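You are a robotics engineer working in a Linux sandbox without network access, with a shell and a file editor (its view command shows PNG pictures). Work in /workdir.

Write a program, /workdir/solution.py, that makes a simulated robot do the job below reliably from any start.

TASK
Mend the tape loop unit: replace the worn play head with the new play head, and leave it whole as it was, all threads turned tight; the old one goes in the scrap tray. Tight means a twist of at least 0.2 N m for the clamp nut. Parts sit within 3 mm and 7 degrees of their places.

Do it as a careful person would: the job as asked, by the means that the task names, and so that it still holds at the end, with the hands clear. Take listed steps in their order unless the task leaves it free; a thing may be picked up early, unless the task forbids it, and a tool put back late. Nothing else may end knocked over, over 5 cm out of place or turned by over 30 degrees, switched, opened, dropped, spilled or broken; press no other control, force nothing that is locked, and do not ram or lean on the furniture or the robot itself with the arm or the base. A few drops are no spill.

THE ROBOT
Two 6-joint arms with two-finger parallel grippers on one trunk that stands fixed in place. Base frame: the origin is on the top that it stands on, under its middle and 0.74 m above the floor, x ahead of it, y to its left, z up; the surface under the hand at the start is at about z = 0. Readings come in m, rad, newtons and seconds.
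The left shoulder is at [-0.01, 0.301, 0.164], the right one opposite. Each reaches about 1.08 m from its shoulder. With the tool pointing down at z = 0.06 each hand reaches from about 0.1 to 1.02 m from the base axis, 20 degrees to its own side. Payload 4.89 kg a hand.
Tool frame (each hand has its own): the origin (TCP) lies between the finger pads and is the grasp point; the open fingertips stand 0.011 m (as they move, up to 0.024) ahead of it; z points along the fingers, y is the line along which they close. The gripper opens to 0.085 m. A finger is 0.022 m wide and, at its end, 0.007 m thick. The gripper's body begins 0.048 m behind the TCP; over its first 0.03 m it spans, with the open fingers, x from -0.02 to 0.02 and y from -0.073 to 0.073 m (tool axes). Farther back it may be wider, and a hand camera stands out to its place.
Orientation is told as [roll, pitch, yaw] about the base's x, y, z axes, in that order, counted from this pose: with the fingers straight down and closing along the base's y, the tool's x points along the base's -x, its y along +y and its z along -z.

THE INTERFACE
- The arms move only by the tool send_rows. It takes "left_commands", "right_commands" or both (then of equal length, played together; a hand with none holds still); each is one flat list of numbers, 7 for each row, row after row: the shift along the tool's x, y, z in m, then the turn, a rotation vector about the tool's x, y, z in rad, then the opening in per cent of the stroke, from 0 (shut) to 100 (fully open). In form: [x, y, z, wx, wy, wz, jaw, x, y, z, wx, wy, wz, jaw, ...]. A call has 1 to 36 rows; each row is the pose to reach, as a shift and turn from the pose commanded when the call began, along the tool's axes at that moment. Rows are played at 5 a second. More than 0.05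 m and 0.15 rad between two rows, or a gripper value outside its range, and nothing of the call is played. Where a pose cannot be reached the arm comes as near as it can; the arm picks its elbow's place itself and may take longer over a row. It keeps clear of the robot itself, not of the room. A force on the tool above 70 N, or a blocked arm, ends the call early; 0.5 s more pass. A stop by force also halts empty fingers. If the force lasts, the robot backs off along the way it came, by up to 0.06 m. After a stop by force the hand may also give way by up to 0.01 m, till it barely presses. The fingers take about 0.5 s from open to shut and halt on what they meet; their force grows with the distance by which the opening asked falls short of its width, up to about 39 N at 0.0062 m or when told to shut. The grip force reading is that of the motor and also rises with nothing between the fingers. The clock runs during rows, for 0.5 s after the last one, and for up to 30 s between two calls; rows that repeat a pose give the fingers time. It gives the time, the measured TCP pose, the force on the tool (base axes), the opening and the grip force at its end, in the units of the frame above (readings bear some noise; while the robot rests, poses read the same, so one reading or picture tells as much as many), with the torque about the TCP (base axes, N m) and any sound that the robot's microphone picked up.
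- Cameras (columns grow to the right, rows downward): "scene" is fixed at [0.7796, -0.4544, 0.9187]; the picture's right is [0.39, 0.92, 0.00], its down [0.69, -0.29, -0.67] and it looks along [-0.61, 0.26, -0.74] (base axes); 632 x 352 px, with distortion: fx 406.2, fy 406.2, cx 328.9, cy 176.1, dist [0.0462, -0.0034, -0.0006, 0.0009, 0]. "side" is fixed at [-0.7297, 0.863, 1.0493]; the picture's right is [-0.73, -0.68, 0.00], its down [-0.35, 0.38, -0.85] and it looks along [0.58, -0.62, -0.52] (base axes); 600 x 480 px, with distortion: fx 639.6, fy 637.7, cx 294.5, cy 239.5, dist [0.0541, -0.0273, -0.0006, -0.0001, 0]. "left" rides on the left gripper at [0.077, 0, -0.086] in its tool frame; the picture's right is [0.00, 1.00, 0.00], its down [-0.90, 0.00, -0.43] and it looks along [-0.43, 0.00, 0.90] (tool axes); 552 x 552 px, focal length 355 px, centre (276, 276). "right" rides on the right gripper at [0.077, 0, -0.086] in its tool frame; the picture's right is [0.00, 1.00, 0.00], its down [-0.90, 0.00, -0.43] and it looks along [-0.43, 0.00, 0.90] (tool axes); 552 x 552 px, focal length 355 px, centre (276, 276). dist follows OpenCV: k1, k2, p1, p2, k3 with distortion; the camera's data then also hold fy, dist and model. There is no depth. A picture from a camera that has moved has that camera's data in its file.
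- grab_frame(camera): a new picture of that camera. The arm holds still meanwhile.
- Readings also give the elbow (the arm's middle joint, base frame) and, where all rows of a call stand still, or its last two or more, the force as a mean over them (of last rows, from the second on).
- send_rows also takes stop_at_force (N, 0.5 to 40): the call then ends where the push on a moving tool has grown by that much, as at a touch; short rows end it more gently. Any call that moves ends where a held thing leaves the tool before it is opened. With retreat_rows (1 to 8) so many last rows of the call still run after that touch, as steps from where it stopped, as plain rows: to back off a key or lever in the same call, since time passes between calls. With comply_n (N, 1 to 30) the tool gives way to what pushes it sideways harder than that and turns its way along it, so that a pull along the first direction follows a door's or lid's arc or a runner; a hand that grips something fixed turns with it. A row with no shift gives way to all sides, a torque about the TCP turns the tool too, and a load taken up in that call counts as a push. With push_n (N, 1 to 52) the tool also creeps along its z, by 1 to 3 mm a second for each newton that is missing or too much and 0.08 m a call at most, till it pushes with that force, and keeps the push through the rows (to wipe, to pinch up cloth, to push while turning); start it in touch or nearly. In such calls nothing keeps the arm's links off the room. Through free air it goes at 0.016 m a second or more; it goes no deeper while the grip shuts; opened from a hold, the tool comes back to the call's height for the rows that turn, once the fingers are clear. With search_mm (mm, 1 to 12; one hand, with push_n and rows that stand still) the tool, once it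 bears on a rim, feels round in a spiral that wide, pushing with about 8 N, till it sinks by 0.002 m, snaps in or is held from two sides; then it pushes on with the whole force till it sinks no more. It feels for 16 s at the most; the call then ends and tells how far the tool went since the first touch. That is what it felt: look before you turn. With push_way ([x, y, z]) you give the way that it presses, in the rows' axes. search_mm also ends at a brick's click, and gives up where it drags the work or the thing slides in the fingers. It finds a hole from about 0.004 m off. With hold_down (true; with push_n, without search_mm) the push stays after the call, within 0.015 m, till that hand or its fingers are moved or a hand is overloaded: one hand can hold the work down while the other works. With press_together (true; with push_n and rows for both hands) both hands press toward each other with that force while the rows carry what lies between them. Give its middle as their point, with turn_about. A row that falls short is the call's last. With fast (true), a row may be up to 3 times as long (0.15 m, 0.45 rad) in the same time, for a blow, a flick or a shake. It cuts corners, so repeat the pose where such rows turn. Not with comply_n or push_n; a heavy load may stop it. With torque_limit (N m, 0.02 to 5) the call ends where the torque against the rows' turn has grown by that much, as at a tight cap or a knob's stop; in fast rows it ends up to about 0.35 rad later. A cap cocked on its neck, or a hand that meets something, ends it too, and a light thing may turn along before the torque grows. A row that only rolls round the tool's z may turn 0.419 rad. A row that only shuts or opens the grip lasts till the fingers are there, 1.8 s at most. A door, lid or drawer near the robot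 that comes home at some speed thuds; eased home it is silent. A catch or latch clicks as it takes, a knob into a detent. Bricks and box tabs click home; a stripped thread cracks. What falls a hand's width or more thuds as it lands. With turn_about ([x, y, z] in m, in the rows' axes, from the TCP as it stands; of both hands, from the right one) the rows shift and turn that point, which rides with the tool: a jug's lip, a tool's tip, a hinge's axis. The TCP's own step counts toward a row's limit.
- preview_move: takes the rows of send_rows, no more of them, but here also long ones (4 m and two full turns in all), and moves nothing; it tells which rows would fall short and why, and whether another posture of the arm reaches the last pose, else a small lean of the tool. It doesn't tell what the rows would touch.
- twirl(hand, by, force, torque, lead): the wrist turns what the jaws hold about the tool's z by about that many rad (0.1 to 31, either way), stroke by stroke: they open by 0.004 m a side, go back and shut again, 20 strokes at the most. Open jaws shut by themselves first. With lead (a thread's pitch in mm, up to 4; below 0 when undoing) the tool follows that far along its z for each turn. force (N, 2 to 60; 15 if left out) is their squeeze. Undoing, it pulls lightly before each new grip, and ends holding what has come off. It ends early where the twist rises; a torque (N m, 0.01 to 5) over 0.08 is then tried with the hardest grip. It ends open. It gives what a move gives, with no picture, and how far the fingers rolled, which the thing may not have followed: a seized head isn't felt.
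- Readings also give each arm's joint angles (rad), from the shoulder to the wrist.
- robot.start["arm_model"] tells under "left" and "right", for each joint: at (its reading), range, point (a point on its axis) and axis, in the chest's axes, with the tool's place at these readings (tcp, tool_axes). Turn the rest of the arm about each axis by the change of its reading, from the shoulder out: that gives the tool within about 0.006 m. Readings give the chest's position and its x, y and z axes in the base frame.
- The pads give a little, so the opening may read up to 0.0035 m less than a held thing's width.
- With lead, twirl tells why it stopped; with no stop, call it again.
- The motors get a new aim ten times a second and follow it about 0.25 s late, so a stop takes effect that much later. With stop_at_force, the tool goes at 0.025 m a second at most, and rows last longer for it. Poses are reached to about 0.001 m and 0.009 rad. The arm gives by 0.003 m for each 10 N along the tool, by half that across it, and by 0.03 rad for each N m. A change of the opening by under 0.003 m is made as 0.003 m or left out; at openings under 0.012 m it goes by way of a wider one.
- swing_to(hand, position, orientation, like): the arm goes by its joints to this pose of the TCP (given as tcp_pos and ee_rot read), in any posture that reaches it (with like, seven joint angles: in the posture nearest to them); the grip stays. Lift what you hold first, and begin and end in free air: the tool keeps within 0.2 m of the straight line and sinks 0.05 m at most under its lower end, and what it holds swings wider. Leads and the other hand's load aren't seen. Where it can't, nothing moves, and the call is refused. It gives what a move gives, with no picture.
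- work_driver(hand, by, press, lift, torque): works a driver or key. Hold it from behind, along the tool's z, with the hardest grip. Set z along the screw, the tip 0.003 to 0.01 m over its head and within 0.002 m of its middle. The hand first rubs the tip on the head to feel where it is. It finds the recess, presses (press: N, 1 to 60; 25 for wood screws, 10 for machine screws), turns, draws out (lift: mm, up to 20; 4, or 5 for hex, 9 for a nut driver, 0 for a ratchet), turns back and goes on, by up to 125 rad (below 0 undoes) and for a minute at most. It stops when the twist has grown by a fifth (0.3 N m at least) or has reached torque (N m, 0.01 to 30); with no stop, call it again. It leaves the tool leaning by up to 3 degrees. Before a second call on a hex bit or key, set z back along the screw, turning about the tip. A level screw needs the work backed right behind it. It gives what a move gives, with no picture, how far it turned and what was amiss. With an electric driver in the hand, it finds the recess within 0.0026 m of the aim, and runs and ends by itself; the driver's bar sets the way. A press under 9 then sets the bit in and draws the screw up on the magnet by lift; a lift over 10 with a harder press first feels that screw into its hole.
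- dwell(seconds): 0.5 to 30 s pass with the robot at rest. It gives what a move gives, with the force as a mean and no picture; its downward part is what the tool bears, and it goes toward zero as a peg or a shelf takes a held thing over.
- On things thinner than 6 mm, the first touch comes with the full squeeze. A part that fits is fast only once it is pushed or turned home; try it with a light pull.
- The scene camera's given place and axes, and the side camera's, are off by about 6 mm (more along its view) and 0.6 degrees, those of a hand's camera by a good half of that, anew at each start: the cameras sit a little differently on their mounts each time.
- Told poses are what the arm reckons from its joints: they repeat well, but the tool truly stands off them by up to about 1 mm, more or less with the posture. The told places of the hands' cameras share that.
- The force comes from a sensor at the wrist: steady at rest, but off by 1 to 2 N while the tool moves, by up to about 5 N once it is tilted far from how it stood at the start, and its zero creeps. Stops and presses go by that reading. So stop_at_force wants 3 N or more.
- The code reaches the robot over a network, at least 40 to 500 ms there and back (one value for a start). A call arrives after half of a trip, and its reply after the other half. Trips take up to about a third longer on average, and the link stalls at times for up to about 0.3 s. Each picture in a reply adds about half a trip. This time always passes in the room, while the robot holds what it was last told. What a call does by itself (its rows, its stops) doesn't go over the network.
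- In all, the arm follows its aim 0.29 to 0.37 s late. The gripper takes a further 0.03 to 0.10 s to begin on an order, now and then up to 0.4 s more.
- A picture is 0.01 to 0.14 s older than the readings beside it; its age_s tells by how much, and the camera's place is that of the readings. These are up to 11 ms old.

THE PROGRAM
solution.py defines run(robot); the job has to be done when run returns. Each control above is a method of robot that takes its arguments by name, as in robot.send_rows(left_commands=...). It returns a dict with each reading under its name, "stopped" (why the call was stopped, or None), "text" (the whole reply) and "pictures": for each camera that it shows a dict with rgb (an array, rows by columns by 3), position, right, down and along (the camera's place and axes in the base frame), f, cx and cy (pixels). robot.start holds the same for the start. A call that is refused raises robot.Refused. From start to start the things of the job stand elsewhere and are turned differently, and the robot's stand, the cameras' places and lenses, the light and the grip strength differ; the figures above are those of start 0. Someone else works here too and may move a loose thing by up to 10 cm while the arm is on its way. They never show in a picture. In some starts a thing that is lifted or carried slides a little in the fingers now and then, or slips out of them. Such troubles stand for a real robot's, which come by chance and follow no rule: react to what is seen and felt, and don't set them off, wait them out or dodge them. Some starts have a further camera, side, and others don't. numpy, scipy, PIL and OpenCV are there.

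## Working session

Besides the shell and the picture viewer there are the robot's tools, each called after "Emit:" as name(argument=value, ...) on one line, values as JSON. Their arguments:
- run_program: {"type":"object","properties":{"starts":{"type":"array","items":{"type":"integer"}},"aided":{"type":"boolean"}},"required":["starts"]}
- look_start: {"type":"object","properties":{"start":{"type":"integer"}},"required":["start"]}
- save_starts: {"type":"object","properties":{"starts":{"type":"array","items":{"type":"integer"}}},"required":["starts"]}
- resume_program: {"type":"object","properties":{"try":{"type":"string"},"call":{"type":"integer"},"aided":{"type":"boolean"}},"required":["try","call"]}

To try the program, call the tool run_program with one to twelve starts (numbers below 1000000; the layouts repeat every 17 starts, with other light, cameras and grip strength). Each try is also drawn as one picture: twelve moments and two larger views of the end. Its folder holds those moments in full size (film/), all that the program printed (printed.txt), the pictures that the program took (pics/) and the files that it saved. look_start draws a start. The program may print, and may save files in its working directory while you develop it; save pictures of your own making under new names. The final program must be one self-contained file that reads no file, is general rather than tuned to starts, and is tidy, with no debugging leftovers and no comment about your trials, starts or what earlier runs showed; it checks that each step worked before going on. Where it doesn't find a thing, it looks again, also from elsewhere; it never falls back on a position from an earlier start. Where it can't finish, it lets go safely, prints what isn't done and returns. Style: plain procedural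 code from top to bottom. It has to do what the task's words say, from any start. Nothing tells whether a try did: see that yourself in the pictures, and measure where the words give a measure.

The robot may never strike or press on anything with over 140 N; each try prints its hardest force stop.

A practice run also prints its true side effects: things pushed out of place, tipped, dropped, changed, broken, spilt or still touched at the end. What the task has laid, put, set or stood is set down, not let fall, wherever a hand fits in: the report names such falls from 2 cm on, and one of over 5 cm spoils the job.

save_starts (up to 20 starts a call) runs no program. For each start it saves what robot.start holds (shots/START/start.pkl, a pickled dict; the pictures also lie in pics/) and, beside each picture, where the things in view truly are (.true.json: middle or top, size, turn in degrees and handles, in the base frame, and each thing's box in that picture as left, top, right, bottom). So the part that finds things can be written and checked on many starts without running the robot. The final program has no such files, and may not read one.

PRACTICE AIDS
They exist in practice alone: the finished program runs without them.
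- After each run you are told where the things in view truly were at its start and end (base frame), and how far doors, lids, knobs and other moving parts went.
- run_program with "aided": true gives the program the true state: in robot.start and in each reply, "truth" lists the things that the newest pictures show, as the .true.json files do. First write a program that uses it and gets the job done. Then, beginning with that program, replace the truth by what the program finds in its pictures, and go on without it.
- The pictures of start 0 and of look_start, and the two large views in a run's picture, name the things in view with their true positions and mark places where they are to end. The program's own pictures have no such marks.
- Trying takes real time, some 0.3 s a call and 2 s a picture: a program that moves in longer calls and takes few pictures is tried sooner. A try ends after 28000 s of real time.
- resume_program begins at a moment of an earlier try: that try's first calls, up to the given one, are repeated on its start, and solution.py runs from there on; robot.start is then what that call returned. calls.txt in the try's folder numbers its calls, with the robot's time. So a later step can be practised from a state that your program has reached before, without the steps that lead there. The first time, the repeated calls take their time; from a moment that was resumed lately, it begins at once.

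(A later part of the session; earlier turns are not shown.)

```bash
cd /workdir/dev; sed -n 520,1090p sol.py
```

```text
    return abs(roof(points, 0, SEATS).max() - level) < 0.002 and (level > 0 or on_wood(ring).any())


def find(name, views, centre, radius, known=None):
    """The best level match for a thing round `centre`, as quality, shape and pose.

    With `known`, only the shape, the height and the turn that it is believed to have are tried.
    """
    astray = known is None and name in SEATS
    shapes, levels = [shape_of(name)], [0.0]
    if astray:
        shapes = [shape for shape in EDGES if shape.startswith(kind_of(name))]
        span = np.arange(-radius, radius, 0.005)
        floors = roof(centre + lattice(span, span, [0]), 0, SEATS)
        # The unit has too many edges of its own for a wide search on it.
        levels = [level for level in LEVELS if np.any(np.abs(floors - level) < 0.001) and min(level, radius) < 0.05]
    elif known is not None:
        known = known @ np.linalg.inv(LIES.get(shapes[0], frame()))
        levels = [known[2, 3]]
    twins = [pose for other, pose in state['things'].items() if other != name and kind_of(other) == kind_of(name)]
    found = [(0.0, shapes[0], frame())]
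    for shape, level in product(shapes, levels):
        edges = with_kind(EDGES[shape], DULL) if name == 'worn head' else EDGES[shape]
        if level > 0.05 and name != 'bar':
            edges = with_kind(edges, EITHER)
        size = np.hypot(edges[:, 0], edges[:, 1]).max()
        cell = float(np.clip(size / 45, 0.001, 0.006))
        period = PERIODS.get(shape, PI)
        if 'nut' in name:
            yaws = [0.0]
        elif known is not None:
            yaws = yaw_of(known) + np.arange(-0.3, 0.3, 1.8 * cell / size)
        elif name in ('unit', 'leaflet'):
            yaws = np.arange(-0.8, 0.8, 1.8 * cell / size) - PI / 2
        else:
            yaws = np.arange(0, period, 1.8 * cell / size)
        starts = [start for start in search(views, edges, np.r_[centre[:2], level], radius, cell, yaws)
                  if all(gap(start, twin) > 0.015 for twin in twins)]
        slack = np.array([0.004, 0.004, 0.0003, 0.001, 0.001, 0.001 if 'nut' in name else 0.08])
        for start in starts + [known] * (known is not None):
            if astray and not borne(apply(start, 0.6 * edges[:, :3]), start[2, 3]):
                continue
            pose, quality = fit(views, edges, start, slack, (3, 2, 2) if size < 0.03 else (10, 5, 3, 2, 2))
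            if astray and 'cover ' not in shape:
                quality *= tinted(views, EDGES[shape], pose, name)
            quality += 0.03 * (start is known)
            yaw = yaw_of(pose)
            if 'head on' in shape:
                # A head that has toppled lies with its top away from where it stood.
                yaw += PI * ((pose[:3, 3] - state['stood']) @ pose[:3, 0] < 0) * astray
            elif name in state['things']:
                before = yaw_of(state['things'][name])
                yaw = before if 'nut' in name else before + wrap(yaw - before, period)
            found.append((quality, shape, frame([*pose[:2, 3], start[2, 3]], yaw) @ LIES.get(shape, frame())))
    return max(found, key=lambda match: match[0])


def note(name, views, centre, radius, known=None, least=0.5):
    """Look for a thing in these views and, if it is there, remember its place."""
    if not views:
        return False
    quality, shape, pose = find(name, views, centre, radius, known)
    if quality > least:
        state['things'][name], state['shapes'][name] = pose, shape
    return quality > least


def map_table(views):
    """Mark the bare wood that hangs together with the table round the unit."""
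    points = lattice(*TABLE, [0]).reshape(len(TABLE[0]), len(TABLE[1]), 3)
    tones, seen = [], []
    for view in views:
        pixels = project(view, points)
        tones.append(sample(view['tone'], pixels))
        seen.append(visible(view, pixels))
    tones, seen = np.array(tones), np.array(seen)
    away = np.linalg.norm(points - where('unit')[:3, 3], axis=-1)
    state['wood'] = np.median(tones[seen & (away < 0.35) & (roof(points, 0.03) == 0)], axis=0)
    bare = np.zeros(away.shape, bool)
    for tone, shown in zip(tones - state['wood'], seen):
        light = tone[..., 0].astype(np.float32)
        even = cv2.morphologyEx(light, cv2.MORPH_GRADIENT, np.ones((3, 3))) < 0.25
        bare |= shown & even & (light > -0.7) & (np.abs(tone[..., 1:]) < [0.2, 0.12]).all(-1)
    bare = cv2.erode((bare & (roof(points, 0) == 0)).astype(np.uint8), np.ones((5, 5)), borderValue=0)
    labels = cv2.connectedComponents(bare)[1]
    state['bare'] = np.isin(labels, labels[(bare > 0) & (away < 0.25)])


# ---------------------------------------------------------------- moving the hand

DOWN = np.diag([-1.0, 1.0, -1.0, 1.0])
UP = np.array([0, 0, 1.0, 0, 0])
STROKE = 0.085
CAMERA, CAMERA_AXIS = np.array([0.077, 0, -0.086]), np.array([-0.4307, 0, 0.9025])
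LEANS = (0, 0.35, 0.6, 0.87, 0.79, 0.96, -0.35, -0.62)
ARM_FOOT = np.array([0.06, 0.42])
TABLE = (np.arange(0.08, 0.7, 0.005), np.arange(-0.5, 0.66, 0.005))
TURN_ROOM = "left joints allow a turn about the tool's z of"


def hand_pose(hand):
    return frame(hand[:3], hand[3], hand[4]) @ DOWN


def hand_of(pose, near_yaw=0.0):
    yaw, back = yaw_of(pose), -pose[:3, 2]
    lean = np.arctan2(back[0] * np.cos(yaw) + back[1] * np.sin(yaw), back[2])
    return np.r_[pose[:3, 3], near_yaw + wrap(yaw - near_yaw), lean]


def reading(name):
    return np.array(state['reply'][state['side'] + '_' + name], float)


def measured():
    roll, pitch, yaw = reading('ee_rot')
    return frame(reading('tcp_pos'), yaw, pitch, roll) @ DOWN


def here():
    joints = reading('joint angles')
    return hand_of(state['aim'], joints[-1] - joints[0])


def use(side):
    state['side'] = side
    state['aim'], state['opening'] = measured(), min(STROKE, float(reading('grip_width')))


def rows_for(hands):
    rows, turn = [], np.array([0, 0, 0, 1.0])
    for hand in hands:
        step = between(state['aim'], hand_pose(hand))
        quaternion = Rotation.from_matrix(step[:3, :3]).as_quat()
        turn = quaternion if quaternion @ turn > 0 else -quaternion
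        sine = np.linalg.norm(turn[:3]) + 1e-12
        rows += [*step[:3, 3], *(2 * np.arctan2(sine, turn[3]) * turn[:3] / sine),
                 100 * state['opening'] / STROKE]
    return {state['side'] + '_commands': [float(value) for value in rows]}


def line(goals, step, turn=0.13, start=None):
    hands, last = [], here() if start is None else start
    for goal in goals:
        change = goal - last
        count = int(max(np.linalg.norm(change[:3]) / step, np.linalg.norm(change[3:]) / turn)) + 1
        hands += [last + change * (i + 1) / count for i in range(count)]
        last = goal
    return hands


def reachable(hands):
    picks = np.unique(np.linspace(0, len(hands) - 1, 36).round().astype(int))
    try:
        answer = state['robot'].preview_move(**rows_for([hands[i] for i in picks]))
    except state['robot'].Refused:
        return False
    return 'every row' in answer['text']


def check_hold():
    name, offset = state['held']
    loose = name not in state['seated']
    if reading('grip_width') < 0.005 or (loose and reading('grasp_force') < 3):
        state['held'] = None
        if loose:
            state['things'][name], state['shapes'][name] = measured() @ offset, 'tilted'
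            state['stood'] = where(name)[:3, 3]
            state['lost'].add(name)
            state['strayed'].add(name)
        raise Mishap(f'the {name} slipped out of the fingers')


def play(hands, **options):
    """Play rows; tell whether a touch or a torque that was asked for ended them."""
    for first in range(0, len(hands), 36):
        part = hands[first:first + 36]
        reply = state['reply'] = state['robot'].send_rows(**rows_for(part), **options)
        state['snapped'] |= 'snap' in reply['text']
        short = any('out of reach' in key for key in reply)
        freed = reply['stopped'] or short or 'push_n' in options
        state['aim'] = measured() if freed else hand_pose(part[-1])
        if state['held']:
            check_hold()
        if reply['stopped'] and options:
            return True
        if reply['stopped'] or short:
            raise Mishap(f"a move ended early: {reply['stopped'] or 'out of reach'}")
    return False


def move(*goals, step=0.03, turn=0.13, **options):
    return play(line(goals, step, turn), **options)


def settle():
    """In free air, draw the aim toward the measured pose, so that small errors don't add up."""
    error = to_twist(between(state['aim'], measured()))
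    large = np.linalg.norm(error[:3]) > 0.0015 or np.linalg.norm(error[3:]) > 0.015
    state['aim'] = state['aim'] @ to_pose(error * (1.0 if large else 0.4))


def set_opening(opening):
    state['opening'] = opening
    play([here()])


def look():
    picture = state['robot'].grab_frame(camera='left')['pictures']['left']
    view = dict(make_view(picture, float(reading('grip_width'))), hand=here())
    if state['held']:
        hide(view, apply(measured(), load_points()), 16)
    return view


def load_points():
    """Points on the held part, in the tool's frame, with some room for it to slide."""
    name, offset = state['held']
    points = apply(offset, body_of(name, 0.012 if shape_of(name) == 'tilted' else 0.0))
    return np.vstack([points, points + [0, 0, 0.75 * half_of(name)[2]]])


def hull(opening):
    """Points on the fingers, the gripper, the camera and the wrist, in the tool's frame."""
    return np.vstack([filled(0.011, opening / 2 + 0.008, [0.024]), filled(0.011, opening / 2 + 0.012, [0]),
                      filled(0.014, opening / 2 + 0.033, [-0.017]), filled(0.02, opening / 4 + 0.052, [-0.048]),
                      filled(0.02, 0.07, [-0.075]), filled(0.04, 0.04, [-0.078]),
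                      filled(0.022, 0.025, [-0.068, -0.103], 0.078),
                      [(x, y, z) for x, y in disc(0.056, 20) for z in (-0.095, -0.11, -0.125, -0.15, -0.175)],
                      lattice([-0.09, 0, 0.09], [-0.09, 0, 0.09], [-0.21])])


def wrist_offset(hand):
    """Where the wrist is, seen from above, from the arm's foot."""
    return hand[:2] + 0.242 * np.sin(hand[4]) * heading(hand[3])[:2] - ARM_FOOT


def arm_bearing(hand):
    """The direction in which the arm points, with the hand at this pose."""
    reach = wrist_offset(hand)
    return np.arctan2(reach[1], reach[0]) + np.arcsin(min(1.0, 0.134 / np.linalg.norm(reach)))


def wrist_underside(hand):
    """Points under the joints between the forearm and the wrist."""
    pose, arm = hand_pose(hand), frame(yaw=arm_bearing(hand))
    outward = np.cross(pose[:3, 2], arm[:3, 1])
    arm[:3, 3] = pose[:3, 3] - 0.242 * pose[:3, 2] - 0.1 * outward / np.linalg.norm(outward)
    return apply(arm, lattice(np.arange(-0.04, 0.07, 0.02), np.arange(-0.05, 0.19, 0.02), [-0.06]))


def headroom(hands, opening, margin, part=None, clutter=0.0):
    """How far the hand, at each of these poses, is above the table and what stands on it.

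    The fingers may reach round `part`. Where the table isn't bare, it counts as `clutter` high.
    """
    local = np.vstack([hull(opening), load_points()]) if state['held'] else hull(opening)
    points = np.array([apply(hand_pose(hand), local) for hand in hands])
    tops = np.maximum(roof(points, margin, [part]), clutter * ~on_wood(points))
    if part:
        tops = np.maximum(tops, top_of(part, points, 0) * (local[:, 2] < -0.04))
    wrists = np.array([wrist_underside(hand) for hand in hands])
    return np.minimum((points[..., 2] - tops).min(1), (wrists[..., 2] - roof(wrists, margin)).min(1))


def clear_heights(hands, clutter=0.0):
    """The least heights at which the hand may travel. A load is carried low, and so more slowly."""
    opening, margin = (float(reading('grip_width')), 0.011) if state['held'] else (STROKE, 0.022)
    return np.array(hands)[:, 2] - headroom(hands, opening, margin, clutter=clutter) + margin


def route(goal, then=()):
    """Rows to a goal that keep low but clear of everything, or None if the arm can't follow any."""
    start = here()
    step = 0.012 if state['held'] else 0.04
    routes = []
    for via in [None, (0.27, 0.0), (0.27, 0.15), (0.3, 0.3), (0.4, 0.42), (0.35, 0.48)]:
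        middle = (start + goal) / 2
        if via:
            middle[:2] = via
        hands = np.array([start] + line([middle, goal], step))
        # The arm can't bring its wrist close to its own foot.
        offsets = np.array([wrist_offset(hand) for hand in hands])
        radii, ramp = np.linalg.norm(offsets, axis=1), 0.02 * np.arange(len(hands))
        wanted = np.minimum(0.28, np.minimum(radii[0] + ramp, radii[-1] + ramp[::-1]))
        hands[:, :2] += offsets * np.maximum(wanted / radii - 1, 0)[:, None]
        clear = clear_heights(hands, 0.018)
        if state['held']:
            hands[1:-1, 2] = min(start[2], goal[2])
        heights = np.max([hands[:, 2], clear, np.r_[clear[1:], 0], np.r_[0, clear[:-1]]], 0)
        hands[:, 2] = np.minimum(np.maximum.accumulate(heights), np.maximum.accumulate(heights[::-1])[::-1])
        length = np.linalg.norm(np.diff(hands[:, :3], axis=0), axis=1).sum()
        routes.append((length + 3 * hands[:, 2].max() + 6 * hands[:, 2].mean() * bool(state['held']), hands))
    for _, hands in sorted(routes, key=lambda entry: entry[0])[:3]:
        rows = line([*hands, goal], 1.2 * step, 0.14)
        if reachable(rows + list(then)):
            return rows
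    return None


def windings(goal):
    """The goal with each count of whole wrist turns that the joint may allow, the nearest first."""
    if np.linalg.norm(wrist_offset(goal)) < 0.17:
        return []
    pan = -arm_bearing(goal)
    yaws = [yaw for yaw in wrap(goal[3]) + np.array([-2 * PI, 0, 2 * PI]) if abs(yaw + pan) < 3.1]
    return [np.r_[goal[:3], yaw, goal[4]] for yaw in sorted(yaws, key=lambda yaw: abs(yaw + pan))]


def travel(goal, onward=()):
    """Go to a goal from which the hand can go on by these shifts; tell whether there was a way."""
    for wound in windings(goal):
        rows = route(wound, [wound + shift for shift in onward])
        if rows:
            if not state['held']:
                state['opening'] = STROKE
            play(rows)
            settle()
            return True
    return False


def hover(goal, least):
    """The pose over a goal, at least so much higher, where hand and load are clear of everything."""
    return goal + UP * max(least, clear_heights([goal])[0] - goal[2])


def rise(step=0.01):
    move(hover(here(), 0.0), step=step)
    settle()


def line_up(goal):
    over = np.r_[goal[:2], here()[2], goal[3:]]
    move(over, over, step=0.015)
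    settle()


def push(force, rows, **options):
    """Press along the fingers, then ease off again."""
    play([here()] * rows, push_n=force, **options)
    move(here() + 0.0003 * max(0.0, reading('force')[2] - 1.5) * UP)
    state['aim'] = measured()


def view_from(target, distance, yaw, lean):
    """The pose of the hand at which its camera looks at a point."""
    hand = np.array([0, 0, 0, yaw, lean], float)
    hand[:3] = target - apply(hand_pose(hand), CAMERA + distance * CAMERA_AXIS)
    return hand


# ---------------------------------------------------------------- looking round

SURVEY = np.array([[0.55, 0.35, 0.42, 0, 0.3], [0.36, 0.33, 0.42, 0, 0.2],
                   [0.3, 0.0, 0.42, 0, 0.15], [0.27, -0.22, 0.36, 0, 0.15]])
SECOND_SURVEY = np.array([[0.33, -0.25, 0.42, -0.6, 0.05], [0.36, 0.05, 0.42, -0.8, 0.05],
                          [0.42, 0.3, 0.42, 0.5, 0.1], [0.42, 0.5, 0.42, 0.6, 0.35]])
WORKPLACE = np.array([0.35, 0.08, 0])


def park_right_arm():
    use('right')
    start = here()
    move(np.r_[start[:2], 0.5, 0, 0], np.array([0.3, -0.25, 0.6, 0.3, 0]),
         np.array([0, -0.235, 0.6, 1.2, 0]), step=0.045)
    use('left')


def survey(stations):
    """Pictures of the whole table, taken from above all that stands on it."""
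    views = []
    if not state['held']:
        state['opening'] = STROKE
    for station in stations:
        start = here()
        rows = line([np.r_[start[:2], max(start[2], station[2]), start[3:]], station], 0.045)
        if reachable(rows):
            play(rows)
            settle()
            views.append(look())
        elif travel(station):
            views.append(look())
    return views


def look_at(target, distance, turns=(0.0,)):
    """Pictures of a point from the arm's side of it, at these turns from the arm's line."""
    bearing = np.arctan2(*(target[:2] - ARM_FOOT)[::-1])
    views = []
    for turn in turns:
        for lean in (0.2, 0.5, 0.8):
            station = view_from(target, distance, max(bearing, -0.6) + turn, lean)
            if travel(hover(station, 0.0)):
                views.append(look())
                break
    return views


def look_round_unit():
    """Close pictures of the unit from its four sides."""
    unit, views = where('unit'), []
    for turn, along in ((PI, 0.03), (PI / 2, 0), (0, -0.03), (-PI / 2, 0)):
        station = view_from(apply(unit, np.array([along, 0, 0.085])), 0.25, yaw_of(unit) + turn, 0.1)
        if travel(station):
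            views.append(look())
    return views


def keep_for_comparing(views):
    return [dict(view, places=places()) for view in views]


def record_unit():
    state['near pictures'] = keep_for_comparing(look_round_unit())
    state['far pictures'] = keep_for_comparing(survey(SURVEY[::-1]))


def compare(name, last):
    """Find a part by what has changed since the pictures that were kept; tell whether that is sure."""
    views, votes = [], []
    for old in state['near pictures'] + state['far pictures']:
        if travel(old['hand']):
            views.append(look())
            votes.append(changes(views[-1], old, name))
    if not views:
        return False
    pose, quality = fit_outline(name, views, votes, last, 0.2)
    if quality < 0.6:
        far_pose, far_quality = fit_outline(name, views, votes, WORKPLACE, 0.5)
        if far_quality > 1:
            pose, quality = far_pose, far_quality
    home = SEATS[name] @ frame([0, 0, THREAD * ('nut' in name)])
    middle, seat = middle_of(name, pose), where('unit') @ home
    if quality > 1:
        at_home = np.linalg.norm((middle - middle_of(name, seat)) * [1, 1, 0.5]) < 0.006
    else:
        away, edges = gap(seat, frame(last)), with_kind(EDGES[kind_of(name)], EITHER)
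        at_home = (away < 0.03 and quality < 0.4) or (away < 0.06 and fit(views, edges, seat, LOOSE)[1] > 0.4)
    if at_home:
        state['seated'][name], state['shapes'][name] = home, kind_of(name)
        del state['things'][name]
        state['strayed'].discard(name)
        return True
    if quality < 0.4:
        return False
    if 'nut' in name:
        pose = pose @ frame(yaw=-np.arctan2(pose[2, 0], pose[2, 1]))
    state['things'][name], state['shapes'][name] = pose, 'tilted'
    close = look_at(middle, 0.22, (0, 0.9, -0.9))
    return note(name, close, middle, 0.015 + 0.35 * half_of(name)[0], least=0.52) or quality > 1


def hunt(name):
    """Find a thing that isn't where it was thought to be: near by first, then everywhere."""
    before = state['things'].get(name, frame(WORKPLACE))
    last = before[:3, 3] * [1, 1, 0]
    found = False
    if name == 'unit':
        found = note(name, look_round_unit(), last, 0.13)
    elif name in state['things']:
        if shape_of(name) != 'tilted' and before[2, 3] < 0.07:
            found = note(name, look_at(last, 0.25, (0, 0.7)), last, 0.13, least=0.55)
        found = (found or (name in SEATS and compare(name, last))
                 or note(name, look_at(last, 0.3, (-0.6, 0.3)), last, 0.2))
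    found = found or any(note(name, survey(stations), WORKPLACE, 0.5) for stations in (SURVEY, SECOND_SURVEY))
    if not found and state['things'].get(name, before) is before:
        raise Trouble(f'the {name} is nowhere to be seen')
    state['lost'].discard(name)
    if name == 'unit' and gap(where(name), before) > 0.03:
        hunt(name)


def calibrate(views):
    """Fit the unit, with its cover on, and the camera's mount to each other."""
    edges = np.vstack([EDGES['unit'], placed(EDGES['cover'], SEATS['cover'])])
    slack = np.array([0.01, 0.01, 0.0005, 0.001, 0.001, 0.05])
    mount_slack = np.array([0.003, 0.003, 0.005, 0.006, 0.006, 0.006])
    state['mount'] = np.eye(4)
    unit, quality = fit(views, edges, where('unit'), slack, (12, 8, 5, 3, 2, 2), mount_slack)
    state['things']['unit'] = frame([*unit[:2, 3], 0], yaw_of(unit))
    return quality > 0.55


def take_stock():
    """Find the things on the table."""
    views = []
    for stations in (SURVEY, SECOND_SURVEY):
        views += survey(stations)
        if (note('unit', views, WORKPLACE, 0.45, least=0.15) and calibrate(views)
                and note('leaflet', views, WORKPLACE, 0.45, least=0.35)):
            break
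    else:
        raise Mishap('the unit or its leaflet is not to be seen')
    close = look_round_unit()
    if len(close) < 2 or not calibrate(close):
        raise Mishap('the unit was not where it had been')
    map_table(views)
    note('tray', views, WORKPLACE, 0.5)
    if note('pad', views, WORKPLACE, 0.5):
        state['stood'] = where('pad')[:3, 3]
        if not note('new head', views, state['stood'], 0.15):
            state['things']['new head'] = where('pad')
    if 'tray' not in state['things']:
        hunt('tray')
    hunt('new head')
    state['near pictures'], state['far pictures'] = keep_for_comparing(close), keep_for_comparing(views)


def confirm(name):
    """Measure a thing anew from where the hand is; tell whether it is still in its place."""
    known = where(name)
    if shape_of(name) not in EDGES:
        return True
    radius = 0.008 if known[2, 3] > 0.05 else 0.11
    if note(name, [look()], known[:3, 3], radius, known, least=0.45) and gap(known, where(name)) < 0.015:
        return True
    state['lost'].add(name)
    return False


def check_load():
    """Over the unit, see that it is still in its place or, if the cover hides it, how far that has slid down."""
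    name, offset = state['held']
    view = look()
    if name == 'cover':
        view['free'][5:-5, 5:-5] = 1
        offsets = [frame([0, 0, slide]) @ offset for slide in np.arange(0, 0.04, 0.001)]
        scores = [fit([view], with_kind(EDGES[name], EITHER), measured() @ slid, FIXED, (2,))[1] for slid in offsets]
        state['held'] = name, offsets[np.argmax(scores - 0.005 * np.arange(len(scores)))]
    elif fit([view], EDGES['unit'], where('unit'), FIXED, (2, 2))[1] < 0.3:
        state['lost'].add('unit')
        raise Mishap('the unit was not where it had been')


# ---------------------------------------------------------------- taking and laying down

def upright_grips(name):
    """Grips from straight above, as poses of the hand in the part's frame, the handiest first."""
    if shape_of(name) != kind_of(name):
        return []
    turns = np.arange(8) * PI / 4 if 'nut' in name else (0, PI)
    grips = [hand_pose([0, 0, GRIP[kind_of(name)], turn, 0]) for turn in turns]
    return sorted(grips, key=lambda grip: abs(wrap(yaw_of(where(name) @ grip) + 0.7)))


def hand_with_tips_at(place, yaw, lean):
    return np.r_[place + 0.024 * (np.sin(lean) * heading(yaw) + [0, 0, np.cos(lean)]), yaw, lean]


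def ways_to_rest(name, grip):
    """How a part in this grip can be set down, as cost and pose, the best first.

    Taken at a slant and set down at the opposite slant, a part makes a quarter turn; the cost is
    the count of those that it would still need. A part whose pose is vague had best lie flat.
    """
    half, ways = half_of(name), []
    for roll, pitch in ((0, 0), (PI / 2, 0), (-PI / 2, 0), (0, PI / 2), (0, -PI / 2), (PI, 0)):
        pose = tipped(name, roll, pitch)
        lean = hand_of(pose @ grip)[4]
        if abs((pose @ grip)[2, 1]) < 0.75 and -0.85 < lean < 1.0:
            turns = 0 if roll == pitch == 0 else 2 if roll == PI or (roll and half[0] > 0.036) else 1
            cost = 100 * middle_of(name, pose)[2] if shape_of(name) == 'tilted' else turns
            ways.append((cost + 0.01 * abs(lean), pose))
    return sorted(ways, key=lambda way: way[0])


def grip_axes(name, slant=0.75):
    """The axes of a part along which the fingers could close as it lies."""
    return np.flatnonzero((half_of(name) < 0.036) & (np.abs(where(name)[2, :3]) < slant))
```

```bash
cd /workdir/dev; sed -n 1090,1660p sol.py
```

```text
def on_edge(name):
    """Whether the bar or the shield stands on its long edge on the table, which no grip can mend."""
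    pose = where(name)
    return name in ('bar', 'shield') and abs(pose[2, 1]) > 0.9 and middle_of(name, pose)[2] < 0.02


def awkward_grips(name):
    """Grips that only serve to move a part or turn it over, the most useful first."""
    pose, half = where(name), half_of(name)
    tall, grips = np.abs(pose[2, :3]) @ half, []
    for axis in grip_axes(name, 0.5 if name == 'cover' else 0.75):
        across = np.arctan2(-pose[0, axis], pose[1, axis])
        long = np.abs(heading(across) @ pose[:3, :3]) @ half
        # Slanted fingertips must overlap the part, and clear the table after its quarter turn too.
        inset = max(-0.007 if tall < 0.0075 else -0.003, 0.005 - long, (long - 0.02) * (long < 0.04))
        shifts = np.array([0, 0.5, -0.5, 0.85, -0.85]) * long if long > 0.04 else (0, 0.007, -0.007)
        skews = (0, 0.35, -0.35, 0.6, -0.6) if half.max() < 0.02 else (0,)
        needed = 0.015 if tall > 0.02 else 0.012 if 'nut' in name and axis < 2 and tall > 0.012 else 0.004
        for shift, skew, lean, turn in product(shifts, skews, LEANS, (0, PI)):
            if shift and long < 0.04 and abs(lean) > 0.5:
                continue
            yaw = across + turn + skew
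            tips = middle_of(name, pose) + 1.3 * inset * np.sin(lean) * heading(yaw)
            top = top_of(name, tips[None] + shift * heading(across) * (long > 0.04), 0.003)[0]
            tips += shift * heading(across + skew)
            tips[2] = top - (tall if tall > 0.04 and abs(lean) > 0.6 else 0.02)
            hand = hand_with_tips_at(tips, yaw, lean)
            opening = opening_for(name, between(pose, hand_pose(hand)))
            lift = max(0.0, 0.002 - headroom([hand], opening, 0.004, name)[0])
            overlap = top - tips[2] - lift + 0.011 * abs(np.sin(lean))
            grip = between(pose, hand_pose(hand + lift * UP))
            ways = ways_to_rest(name, grip)
            if ways and overlap > needed:
                cost = round(ways[0][0]) + 0.3 * (abs(skew) + abs(pose[2, axis])) + 0.1 * bool(shift) + abs(shift)
                grips.append((cost + 0.01 * LEANS.index(lean) + 0.5 * max(0.0, 1 - overlap / 0.009), grip))
    return [grip for _, grip in sorted(grips, key=lambda entry: entry[0])]


def width_in(name, grip):
    widths = 2 * np.abs(grip[:3, 1]) * half_of(name)
    return np.hypot(*widths[:2]) + widths[2] if 'nut' in name else widths.sum()


def opening_for(name, grip):
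    spare = 0.03 if name == 'cover' else 0.008 if 'head' in name and name in state['seated'] else 0.016
    return min(width_in(name, grip) + spare, STROKE)


def tried_before(goal):
    """Whether the hand has been at about this pose since it last got hold of something."""
    steps = [to_twist(between(hand_pose(tried), hand_pose(goal))) for tried in state['tried']]
    return any(np.linalg.norm(step[:3]) < 0.012 and np.linalg.norm(step[3:]) < 0.25 for step in steps)


def go_over(name, grips):
    """Bring the open hand over the first of these grips that has room and is in reach."""
    for grip in grips:
        goal = hand_of(where(name) @ grip)
        if name in state['seated'] or (headroom([goal], opening_for(name, grip), 0.004, name)[0] > -0.001
                                       and not tried_before(goal)):
            over = hover(goal, 0.05)
            if travel(over, [goal - over]):
                return grip
    return None


def drag_clear(name):
    """Press the shut fingers on a part and drag it to where a grip has room; tell whether that could be done."""
    pose = where(name)
    body = apply(pose, body_of(name))
    foot, reach = max(0.0, body[:, 2].min()), half_of(name)[0] * pose[:3, 0] * (half_of(name)[0] > 0.036)
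    spots = [middle_of(name, pose) + share * reach for share in (0, 0.55, -0.55, 0.85, -0.85)[:1 + 4 * reach.any()]]
    yaws = [np.arctan2(-pose[0, axis], pose[1, axis]) + turn for axis in grip_axes(name) for turn in (0, PI)]
    grips = np.array([hand_with_tips_at(np.r_[spot[:2], foot + 0.003], yaw, 0) for spot in spots for yaw in yaws])
    opening = opening_for(name, between(pose, hand_pose(grips[0])))

    def cost(shift):
        swept, length = body + np.linspace(0.1, 1, 16)[:, None, None] * shift[:3], np.linalg.norm(shift)
        blocked = np.max(np.mean(roof(swept, -0.002, [name]) > foot + 0.005, 1))
        cramped = [headroom(grips + shift, opening, margin, name).max() < 0 for margin in (0.005, 0.012, 0.025)]
        floor = on_wood(swept[-1]) if foot < 0.008 else roof(swept[-1], 0, [name]) > foot - 0.012
        inward = max(0.0, 0.3 - np.linalg.norm(spots[0][:2] + shift[:2] - ARM_FOOT))
        lengthwise = abs(shift[:3] @ pose[:3, 0]) / length * on_edge(name)
        return 20 * blocked + np.dot(cramped, [4, 2, 1]) - 4 * floor.mean() + 30 * inward + 8 * (length + lengthwise)

    ways = yaw_of(where('unit')) + np.arange(16) * PI / 8
    shifts = [np.r_[distance * heading(way), 0, 0] for distance in (0.03, 0.06, 0.1, 0.16, 0.24) for way in ways]
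    tops = [np.r_[spot[:2], top_of(name, spot[None], 0.003)[0]] for spot in spots]
    sides = [np.zeros(3)] + [side * heading(way) for side in (0.007, 0.014) for way in ways[::4]]
    presses = np.array([hand_with_tips_at(top + side + [0, 0, 0.011 * np.sin(lean)], yaw_of(pose) + turn * PI / 6, lean)
                        for side, lean, turn, top in product(sides, (0, 0.35, 0.6), range(12), tops)])
    for shift, goal in product(sorted(shifts, key=cost)[:8], presses[headroom(presses, 0, 0.004, name) > -0.002]):
        if tried_before(goal) or headroom(line([goal + shift], 0.01, start=goal), 0, 0.004, name).min() < -0.002:
            continue
        over = hover(goal, 0.04)
        sink = goal - over - 0.02 * UP
        if travel(over, [sink, sink + shift]):
            state['tried'].append(goal)
            set_opening(0.0)
            if move(here() + sink, step=0.003, stop_at_force=4):
                play([here()] * 3 + line([here() + shift], 0.008), push_n=5, push_way=(-measured()[2, :3]).tolist())
            rise()
            state['things'][name] = frame(shift[:3]) @ pose
            state['lost'].add(name)
            state['wedged'].discard(name)
            return True
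    return False


def gap_height(name):
    """How far up the dark gap in a standing head's round face reaches, or None if it can't be seen."""
    pose, heights = where(name), np.arange(0.024, 0.014, -0.0001)
    for turn, lean in product((0, 0.5, -0.5), (-0.25, 0)):
        if travel(hover(view_from(middle_of(name, pose), 0.17, yaw_of(pose) + turn, lean), 0.0)):
            view = look()
            if note(name, [view], pose[:3, 3], 0.005, pose):
                face = apply(where(name), lattice([-0.0108], np.arange(-0.004, 0.004, 0.0004), heights))
                light = sample(view['tone'], project(view, face))[:, 0].reshape(-1, len(heights))
                dark = max((light[:-6] + light[6:]) / 2 - light[3:-3], key=np.sum)
                return heights[np.argmax(dark > 0.5 * dark.max())]
    return None


def lies_upside_down(name, grip):
    """From over a part that has strayed, find out whether it has landed the wrong way up."""
    if name == 'new head':
        height = gap_height(name)
        return height is not None and height < 0.0183
    if kind_of(name) not in ('nut', 'shield'):
        return False
    goal, opening = hand_of(where(name) @ grip, here()[3]), opening_for(name, grip)
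    state['opening'] = 0.0 if name == 'shield' else opening
    line_up(goal)
    if name == 'shield':
        # The shut fingers sink into its open side.
        wrong = not move(goal + 0.0025 * UP, step=0.003, stop_at_force=3)
    else:
        # The fingertips pass round its narrow boss, whereas they halt at its rim or ride up over it.
        move(goal + 0.008 * UP, step=0.005, stop_at_force=6)
        before = reading('force')[2]
        set_opening(0.018)
        wrong = reading('grip_width') < 0.02 and reading('force')[2] < before + 3
        set_opening(opening)
    rise()
    return wrong


def approach(name):
    """Bring the hand over an upright grip on a part; if there is none, move or turn the part first."""
    unseen = frame([9, 9, 0])
    for _ in range(16):
        for missing in ('unit', 'tray', name):
            if missing in state['lost']:
                hunt(missing)
        landmark = 'unit' if name in state['seated'] else name
        grip = go_over(name, upright_grips(name))
        upright = grip is not None
        if not upright and landmark == name:
            if (on_edge(name) or name in state['wedged']) and drag_clear(name):
                continue
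            grip = go_over(name, awkward_grips(name))
            if grip is None and drag_clear(name):
                continue
        known = where(landmark)
        if grip is None:
            break
        if gap(known, unseen) > 0.004 and not confirm(landmark):
            unseen = known
        elif upright and landmark in state['strayed']:
            if lies_upside_down(name, grip):
                state['things'][name], state['shapes'][name] = where(name) @ tipped(name, PI), None
            else:
                state['strayed'].discard(name)
        elif upright or name == 'worn head':
            return grip
        else:
            take(name, grip)
            lay_down()
    raise Trouble(f'the hand cannot get at the {name}')


def grasp(name, grip, opening):
    """From over a part, come down and shut the fingers on it."""
    pose, half = where(name), half_of(name)
    goal, vague = hand_of(pose @ grip, here()[3]), shape_of(name) == 'tilted'
    doubtful = 'unit' if name in state['seated'] else name
    state['opening'] = opening
    state['tried'].append(goal)
    line_up(goal)
    if move(goal, step=0.005, stop_at_force=6) and measured()[2, 3] > goal[2] + (0.012 if vague else 0.003):
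        state['lost'].add(doubtful)
        raise Mishap(f'the fingers met something on their way to the {name}')
    set_opening(0.0)
    width = reading('grip_width')
    axis = np.argmax(np.abs(grip[:3, 1]) - 120 * vague * np.abs(2 * half - width))
    leeway = 0.003 if shape_of(name) == kind_of(name) else 0.006
    fitting = 2 * half[axis] - leeway < width < width_in(name, grip) + leeway
    if width < 0.005 or not (vague or fitting):
        set_opening(opening)
        state['lost'].add(doubtful)
        raise Mishap(f'the fingers did not close on the {name}')
    state['tried'] = []
    # The fingers square the part to themselves and centre it between them.
    across = grip[axis, :3] * np.copysign(1, grip[axis, 1])
    turn = np.cross(across, [0, 1, 0]) / np.sinc(np.arccos(min(1.0, across[1])) / PI)
    offset = to_pose(np.r_[apply(np.linalg.inv(measured()), middle_of(name, pose)) * [1, 0, 1], turn])
    offset[:3, :3] = offset[:3, :3] @ grip[:3, :3].T
    state['held'] = name, offset @ frame(half * [0, 0, -1])
    state['things'].pop(name, None)
    if 'nut' in name and axis == 2 and width < 0.019:
        state['shapes'][name] = None


def release(pose):
    """Open the fingers, note where the part is and draw back."""
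    name = state['held'][0]
    state['held'] = None
    spare = 0.03 if name == 'cover' else 0.008 if pose is None else 0.014
    set_opening(min(STROKE, float(reading('grip_width')) + spare))
    if pose is not None:
        state['things'][name] = pose
    rise(0.015)


def take(name, grip, opening=None):
    """From over a part, grasp it, free it and lift it clear."""
    pose, vague = where(name), shape_of(name) == 'tilted'
    if vague:
        state['wedged'].add(name)
    grasp(name, grip, opening or opening_for(name, grip))
    if 'nut' in name and name in state['seated']:
        unscrew((state['seated'][name][2, 3] - SEATS[name][2, 3]) / PITCH)
        state['held'] = name, between(measured(), frame(measured()[:3, 3] - [0, 0, GRIP['nut']]))
    elif name != 'cover' and not vague:
        # A hard squeeze flings a small part that slips, so hold no harder than carrying needs.
        set_opening(float(reading('grip_width')) - 0.002)
    if name in state['seated']:
        move(here() + 0.012 * UP, step=0.002)
        del state['seated'][name]
    elif vague and move(here() + 0.025 * UP, step=0.003, stop_at_force=12):
        release(pose)
        state['lost'].add(name)
        raise Mishap(f'the {name} was caught on something')
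    rise(0.006)
    state['wedged'].discard(name)


def free_spots(poses, grips):
    """Where the held part may be laid on bare wood, turned like one of these poses, with room for these grips."""
    name = state['held'][0]
    spots = lattice(TABLE[0][::3], TABLE[1][::3], [0])[state['bare'][::3, ::3].ravel()]
    spots = spots[np.linalg.norm(spots[:, :2] - ARM_FOOT, axis=1) > 0.26]
    littered = ~on_wood(spots[:, None, :2] + disc(0.04, 12)).all(1)
    others = [other for other in places() if other not in ('new head', 'tray')]
    start = apply(where('unit'), np.array([-0.2, 0.1, 0]))
    choices = []
    for rank, pose in enumerate(poses):
        foot = spots[:, None] + apply(pose, body_of(name))
        good = (on_wood(foot) & (roof(foot, 0.015) == 0)).all(1)
        hand = np.vstack([apply(pose @ grip, hull(opening_for(name, grip))) for grip in grips]) + spots[good, None]
        tops = roof(hand, 0.012)
        good[good] = ((tops == 0) | (hand[..., 2] > tops + 0.012)).all(1)
        foot, tall = foot[good], min(foot[0, :, 2].max(), 0.065)
        crowded = [roof(foot, 0.025) > 0, roof(foot, 0.03 + tall / 2, others) > 0, roof(foot, 0.03 + tall, others) > 0]
        if 'head' in name or pose[2, 2] < 0.9:
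            crowded += [roof(foot, 0.06) > 0.04, roof(foot, 0.09) > 0.04]
        distances = np.linalg.norm(spots[good] - start, axis=1) - 0.2 * (name == 'cover')
        wrists = spots[good, None, :2] + [wrist_offset(hand_of(pose @ grip)) for grip in grips]
        inward = np.maximum(0, 0.32 - np.linalg.norm(wrists, axis=2).min(1))
        costs = np.abs(distances) + 2 * inward + 0.2 * (np.any(crowded, 2).sum(0) + littered[good]) + 0.005 * rank
        choices += [(cost, rank, spot) for cost, spot in zip(costs, spots[good])]
    picked = []
    for _, rank, spot in sorted(choices, key=lambda choice: choice[0]):
        if len(picked) < 25 and all(rank != other or np.linalg.norm(spot - taken) > 0.06 for other, taken in picked):
            picked.append((rank, spot))
    return [frame(spot) @ poses[rank] for rank, spot in picked]


def held_grip():
    return np.linalg.inv(state['held'][1])


def bring_over(pose, least):
    goal = hand_of(pose @ held_grip())
    over, wrist = hover(goal, least), wrist_underside(goal)
    return np.all(wrist[:, 2] > roof(wrist, 0.01) + 0.01) and travel(over, [goal - over])


def lower_onto(pose):
    """From over its place, lower the held part till it touches; tell whether it stands there."""
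    name = state['held'][0]
    goal = hand_of(pose @ held_grip(), here()[3])
    line_up(goal)
    touched = move(goal - 0.025 * UP, step=0.003, stop_at_force=4)
    leeway = 0.04 if name == 'cover' or shape_of(name) == 'tilted' else 0.014
    return touched and measured()[2, 3] < goal[2] + leeway


def round_nut(name, pose):
    """A place on the unit, with a nut turned so that the wrist is at ease."""
    return where('unit') @ pose @ frame(yaw=(PI / 2 - yaw_of(held_grip())) * ('nut' in name))


def lay_down():
    """Set the held part on a free place, as near upright as the grip allows, where it can be taken up again."""
    name, grip = state['held'][0], held_grip()
    turns_left, rest = ways_to_rest(name, grip)[0]
    upright, sure = rest[2, 2] > 0.9, shape_of(name) != 'tilted'
    yaws = np.array([0, -1, 1, -2, 2, 4, -3, 3]) * PI / 4 - yaw_of(rest @ grip)
    next_grip = hand_of(rest @ grip) * [0, 0, 0, 1, 0] + GRIP[kind_of(name)] * UP
    if not upright:
        toward = np.arctan2(rest[1, 2], rest[0, 2]) if round(turns_left) == 1 else next_grip[3]
        next_grip = hand_with_tips_at(middle_of(name, rest), toward, 0.87)
    poses = [round_nut(name, PARKING[name])] if name in PARKING and grip[2, 2] < -0.99 and sure else []
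    for on_table in (False, True):
        if on_table:
            poses = free_spots([frame(yaw=yaw) @ rest for yaw in yaws], [grip, between(rest, hand_pose(next_grip))])
        for pose in poses:
            if bring_over(pose, 0.012):
                if lower_onto(pose):
                    release(pose)
                    state['stood'] = pose[:3, 3] - pose[:3, 2]
                    if not sure or 'head' in name:
                        state['lost'].add(name)
                    state['shapes'][name] = kind_of(name) if upright else None
                    return
                rise()
    raise Trouble(f'there is no free place for the {name}')


def empty_hand():
    """Let go of what is held, in its seat or on a free place, and lift the hand clear."""
    if state['held'] and state['held'][0] in state['seated']:
        release(None)
    rise()
    if state['held']:
        lay_down()


def retry(step, *arguments, tries=6):
    """Do a step; after a mishap, get the hand free and empty and do it again."""
    last = None
    for _ in range(tries):
        try:
            if last:
                empty_hand()
            return step(*arguments)
        except Mishap as mishap:
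            print(f'Trying again, as {mishap}.')
            last = mishap
    raise Trouble(f'{last}, time after time')


# ---------------------------------------------------------------- the steps of the job

def turn_nut(angle, rate=0.4, **options):
    """Turn the hand about the stud, clockwise from above, and follow the thread."""
    return move(here() - angle * np.array([0, 0, PITCH / (2 * PI), 1, 0]), turn=rate, **options)


def wind_back(way, opening=0.0):
    """Open, turn the hand as far as it goes against this way of turning, and shut again."""
    room = state['reply'][TURN_ROOM][1 if way > 0 else 0] + 0.15 * way
    goal = here() - [0, 0, 0, room, 0]
    # Any lower, the fingertips would rub on the bar.
    goal[2] = max(goal[2], SEATS['left nut'][2, 3] + GRIP['nut'] + PITCH)
    state['opening'] = 0.036
    play([here()] + line([goal], 1, 0.4))
    set_opening(opening)


def unscrew(turns):
    """Undo a nut that has been undone by so many turns, till a light pull lifts it."""
    while turns < 13:
        if turns > 4.5:
            start, before = here(), reading('force')[2]
            move(start + 0.003 * UP)
            if reading('force')[2] > before - 3.5:
                return
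            move(start)
        wind_back(-1, 0.0228 if turns > 2 else 0.0)
        stroke = state['reply'][TURN_ROOM][1] + 0.15
        turn_nut(stroke)
        turns -= stroke / (2 * PI)
    raise Trouble('a nut does not come undone')


def screw_on():
    turned = 0.0
    for _ in range(15):
        wind_back(1)
        start, stroke = here()[3], state['reply'][TURN_ROOM][0] - 0.15
        rate = 0.4 if turned + stroke < 5.2 * 2 * PI else 0.15
        stopped = turn_nut(stroke, rate, torque_limit=0.12)
        turned += start - here()[3]
        if stopped and tighten():
            return
    raise Trouble('a nut does not come tight')


def tighten():
    """Turn on in small steps till the twist is well over what is asked."""
    if state['reply'][TURN_ROOM][0] < 1.5:
        wind_back(1)
    twist = 0.0
    for _ in range(12):
        turn_nut(0.1)
        twist = max(twist, reading('ft_torque')[2])
        if twist > 0.32:
            break
    return twist > 0.25


def remove(name):
    """Take a part off the unit, from its seat or from where it has fallen."""
    if name in state['seated'] or name in state['lost'] | state['strayed']:
        grip = approach(name)
        if where(name)[2, 3] > 0.02:
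            take(name, grip)
            lay_down()


def scrap_worn_head():
    name = 'worn head'
    take(name, approach(name))
    tray, rest = where('tray'), ways_to_rest(name, held_grip())[0][1]
    for quarter in sorted(np.arange(4) * PI / 2, key=lambda yaw: abs(wrap(yaw_of(tray) + yaw + 0.4))):
        place = frame([0, 0, TRAY_FLOOR], quarter - yaw_of(rest @ held_grip())) @ rest
        if bring_over(tray @ place, 0.07):
            if not confirm('tray'):
                raise Mishap('the tray was not where it had been')
            if not lower_onto(where('tray') @ place):
                raise Mishap('the worn head did not reach the floor of the tray')
            release(where('tray') @ place)
            return
    raise Trouble('the tray is out of reach')


def fit_in(name):
    """Bring a part to its seat and feel it in; it is still held afterwards."""
    take(name, approach(name))
    seat = round_nut(name, SEATS[name] @ frame([0, 0, THREAD * ('nut' in name)]))
    if not bring_over(seat, 0.015):
        raise Mishap(f'the seat of the {name} is out of reach')
    check_load()
    goal = hand_of(seat @ held_grip(), here()[3])
    line_up(goal)
    touched = move(goal - 0.007 * UP, step=0.003, stop_at_force=4)
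    if name == 'cover' or measured()[2, 3] > goal[2] + 0.0028:
        push(6, 3, search_mm=4)
    if not touched or measured()[2, 3] > goal[2] + 0.0065:
        state['lost'].add('unit')
        raise Mishap(f'the {name} did not go into its seat')
    state['seated'][name], state['snapped'] = SEATS[name], False


def press_cover():
    set_opening(0.0)
    top = apply(where('unit'), np.array([0, 0, 0.137 + 0.024]))
    move(np.r_[top[:2], here()[2:]])
    move(np.r_[top, here()[3:]] - 0.005 * UP, step=0.003, stop_at_force=4)
    for force in (25, 38, 50):
        if not state['snapped']:
            push(force, 12)
    rise()
    if not state['snapped']:
        raise Mishap('the cover did not snap home')


def refit(name):
    fit_in(name)
    if 'nut' in name:
        screw_on()
    elif name != 'cover':
        push(12, 6)
    release(None)
    set_opening(STROKE)
    if not confirm('unit'):
        hunt('unit')
    if name == 'cover':
        press_cover()


def fish(name):
    """Shut the fingers through the narrow gaps beside the heads, where the bar may have hidden a nut."""
    rests = [frame([x, 0, 0.076]) @ tipped(name, PI / 2) for x in (-0.058, 0.058)]
    for rest in 2 * sorted(rests, key=lambda rest: gap(where('unit') @ rest, where(name))):
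        grip = between(rest, hand_pose([rest[0, 3], 0, 0.111, 0, 0]))
        goal = hand_of(where('unit') @ rest @ grip)
        over = hover(goal, 0.05)
        if travel(over, [goal - over]) and confirm('unit'):
            state['things'][name], state['shapes'][name] = where('unit') @ rest, 'tilted'
            try:
                take(name, grip, 0.06)
                break
            except Mishap:
                empty_hand()
    else:
        raise Trouble(f'the hand cannot get at the {name}')


def dig_out(name):
    """Get at a part that has fallen out of reach, by taking off the others that sit over the heads."""
    above = [other for other in INNER if other in state['seated']]
    for other in above:
        retry(remove, other)
    try:
        retry(remove, name)
    except Trouble:
        if state['held'] or 'nut' not in name:
            raise
        retry(fish, name)
        retry(empty_hand)
        state['near pictures'] = keep_for_comparing(look_round_unit())
        retry(remove, name)
    if 'new head' in state['seated']:
        for other in above[::-1]:
            retry(refit, other)


def carry_out(step, *names):
    """Do a step; if its part has fallen where the others on the unit hide it, dig that out first."""
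    try:
        retry(step, *names)
    except Trouble:
        fallen = state['strayed'].intersection(names, INNER)
        if state['held'] or not any(top_of('unit', where(name)[None, :3, 3], 0.01) for name in fallen):
            raise
        dig_out(*names)
        retry(step, *names)


def let_go():
    """Set down whatever is held and lift the hand clear."""
    try:
        empty_hand()
    except (Trouble, Mishap):
        if state['held']:
            move(here() * (1 - UP), step=0.004, stop_at_force=4)
            release(None)
    travel(SURVEY[1])


def run(robot):
    state.update(robot=robot, reply=robot.start, mount=np.eye(4), wood=np.zeros(3), held=None,
                 bare=np.zeros((1, 1), bool), snapped=False, stood=np.zeros(3), random=np.random.default_rng(0),
                 things={}, shapes={}, lost=set(), strayed=set(), wedged=set(), tried=[],
                 seated={name: seat for name, seat in SEATS.items() if name != 'new head'})
    state['near pictures'], state['far pictures'] = [], []
    steps = [('move the right arm aside', park_right_arm), ('find the things', take_stock),
             ('stand the new head up', approach, 'new head')]
    steps += [('take off the cover', remove, 'cover'), ('look at the open unit', record_unit)]
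    steps += [(f'take off the {name}', remove, name) for name in INNER]
    steps += [('look at the heads', record_unit), ('put the worn head in the scrap tray', scrap_worn_head)]
    steps += [(f'fit the {name}', refit, name) for name in ['new head', *INNER[::-1], 'cover']]
    try:
        while steps:
            carry_out(*steps[0][1:])
            steps.pop(0)
    except Exception as trouble:
        print(f'Stopped, as {trouble}. Not done: ' + '; '.join(step[0] for step in steps) + '.')
    try:
        let_go()
    except Exception as trouble:
        print(f'The hand could not be drawn back, as {trouble}.')
```

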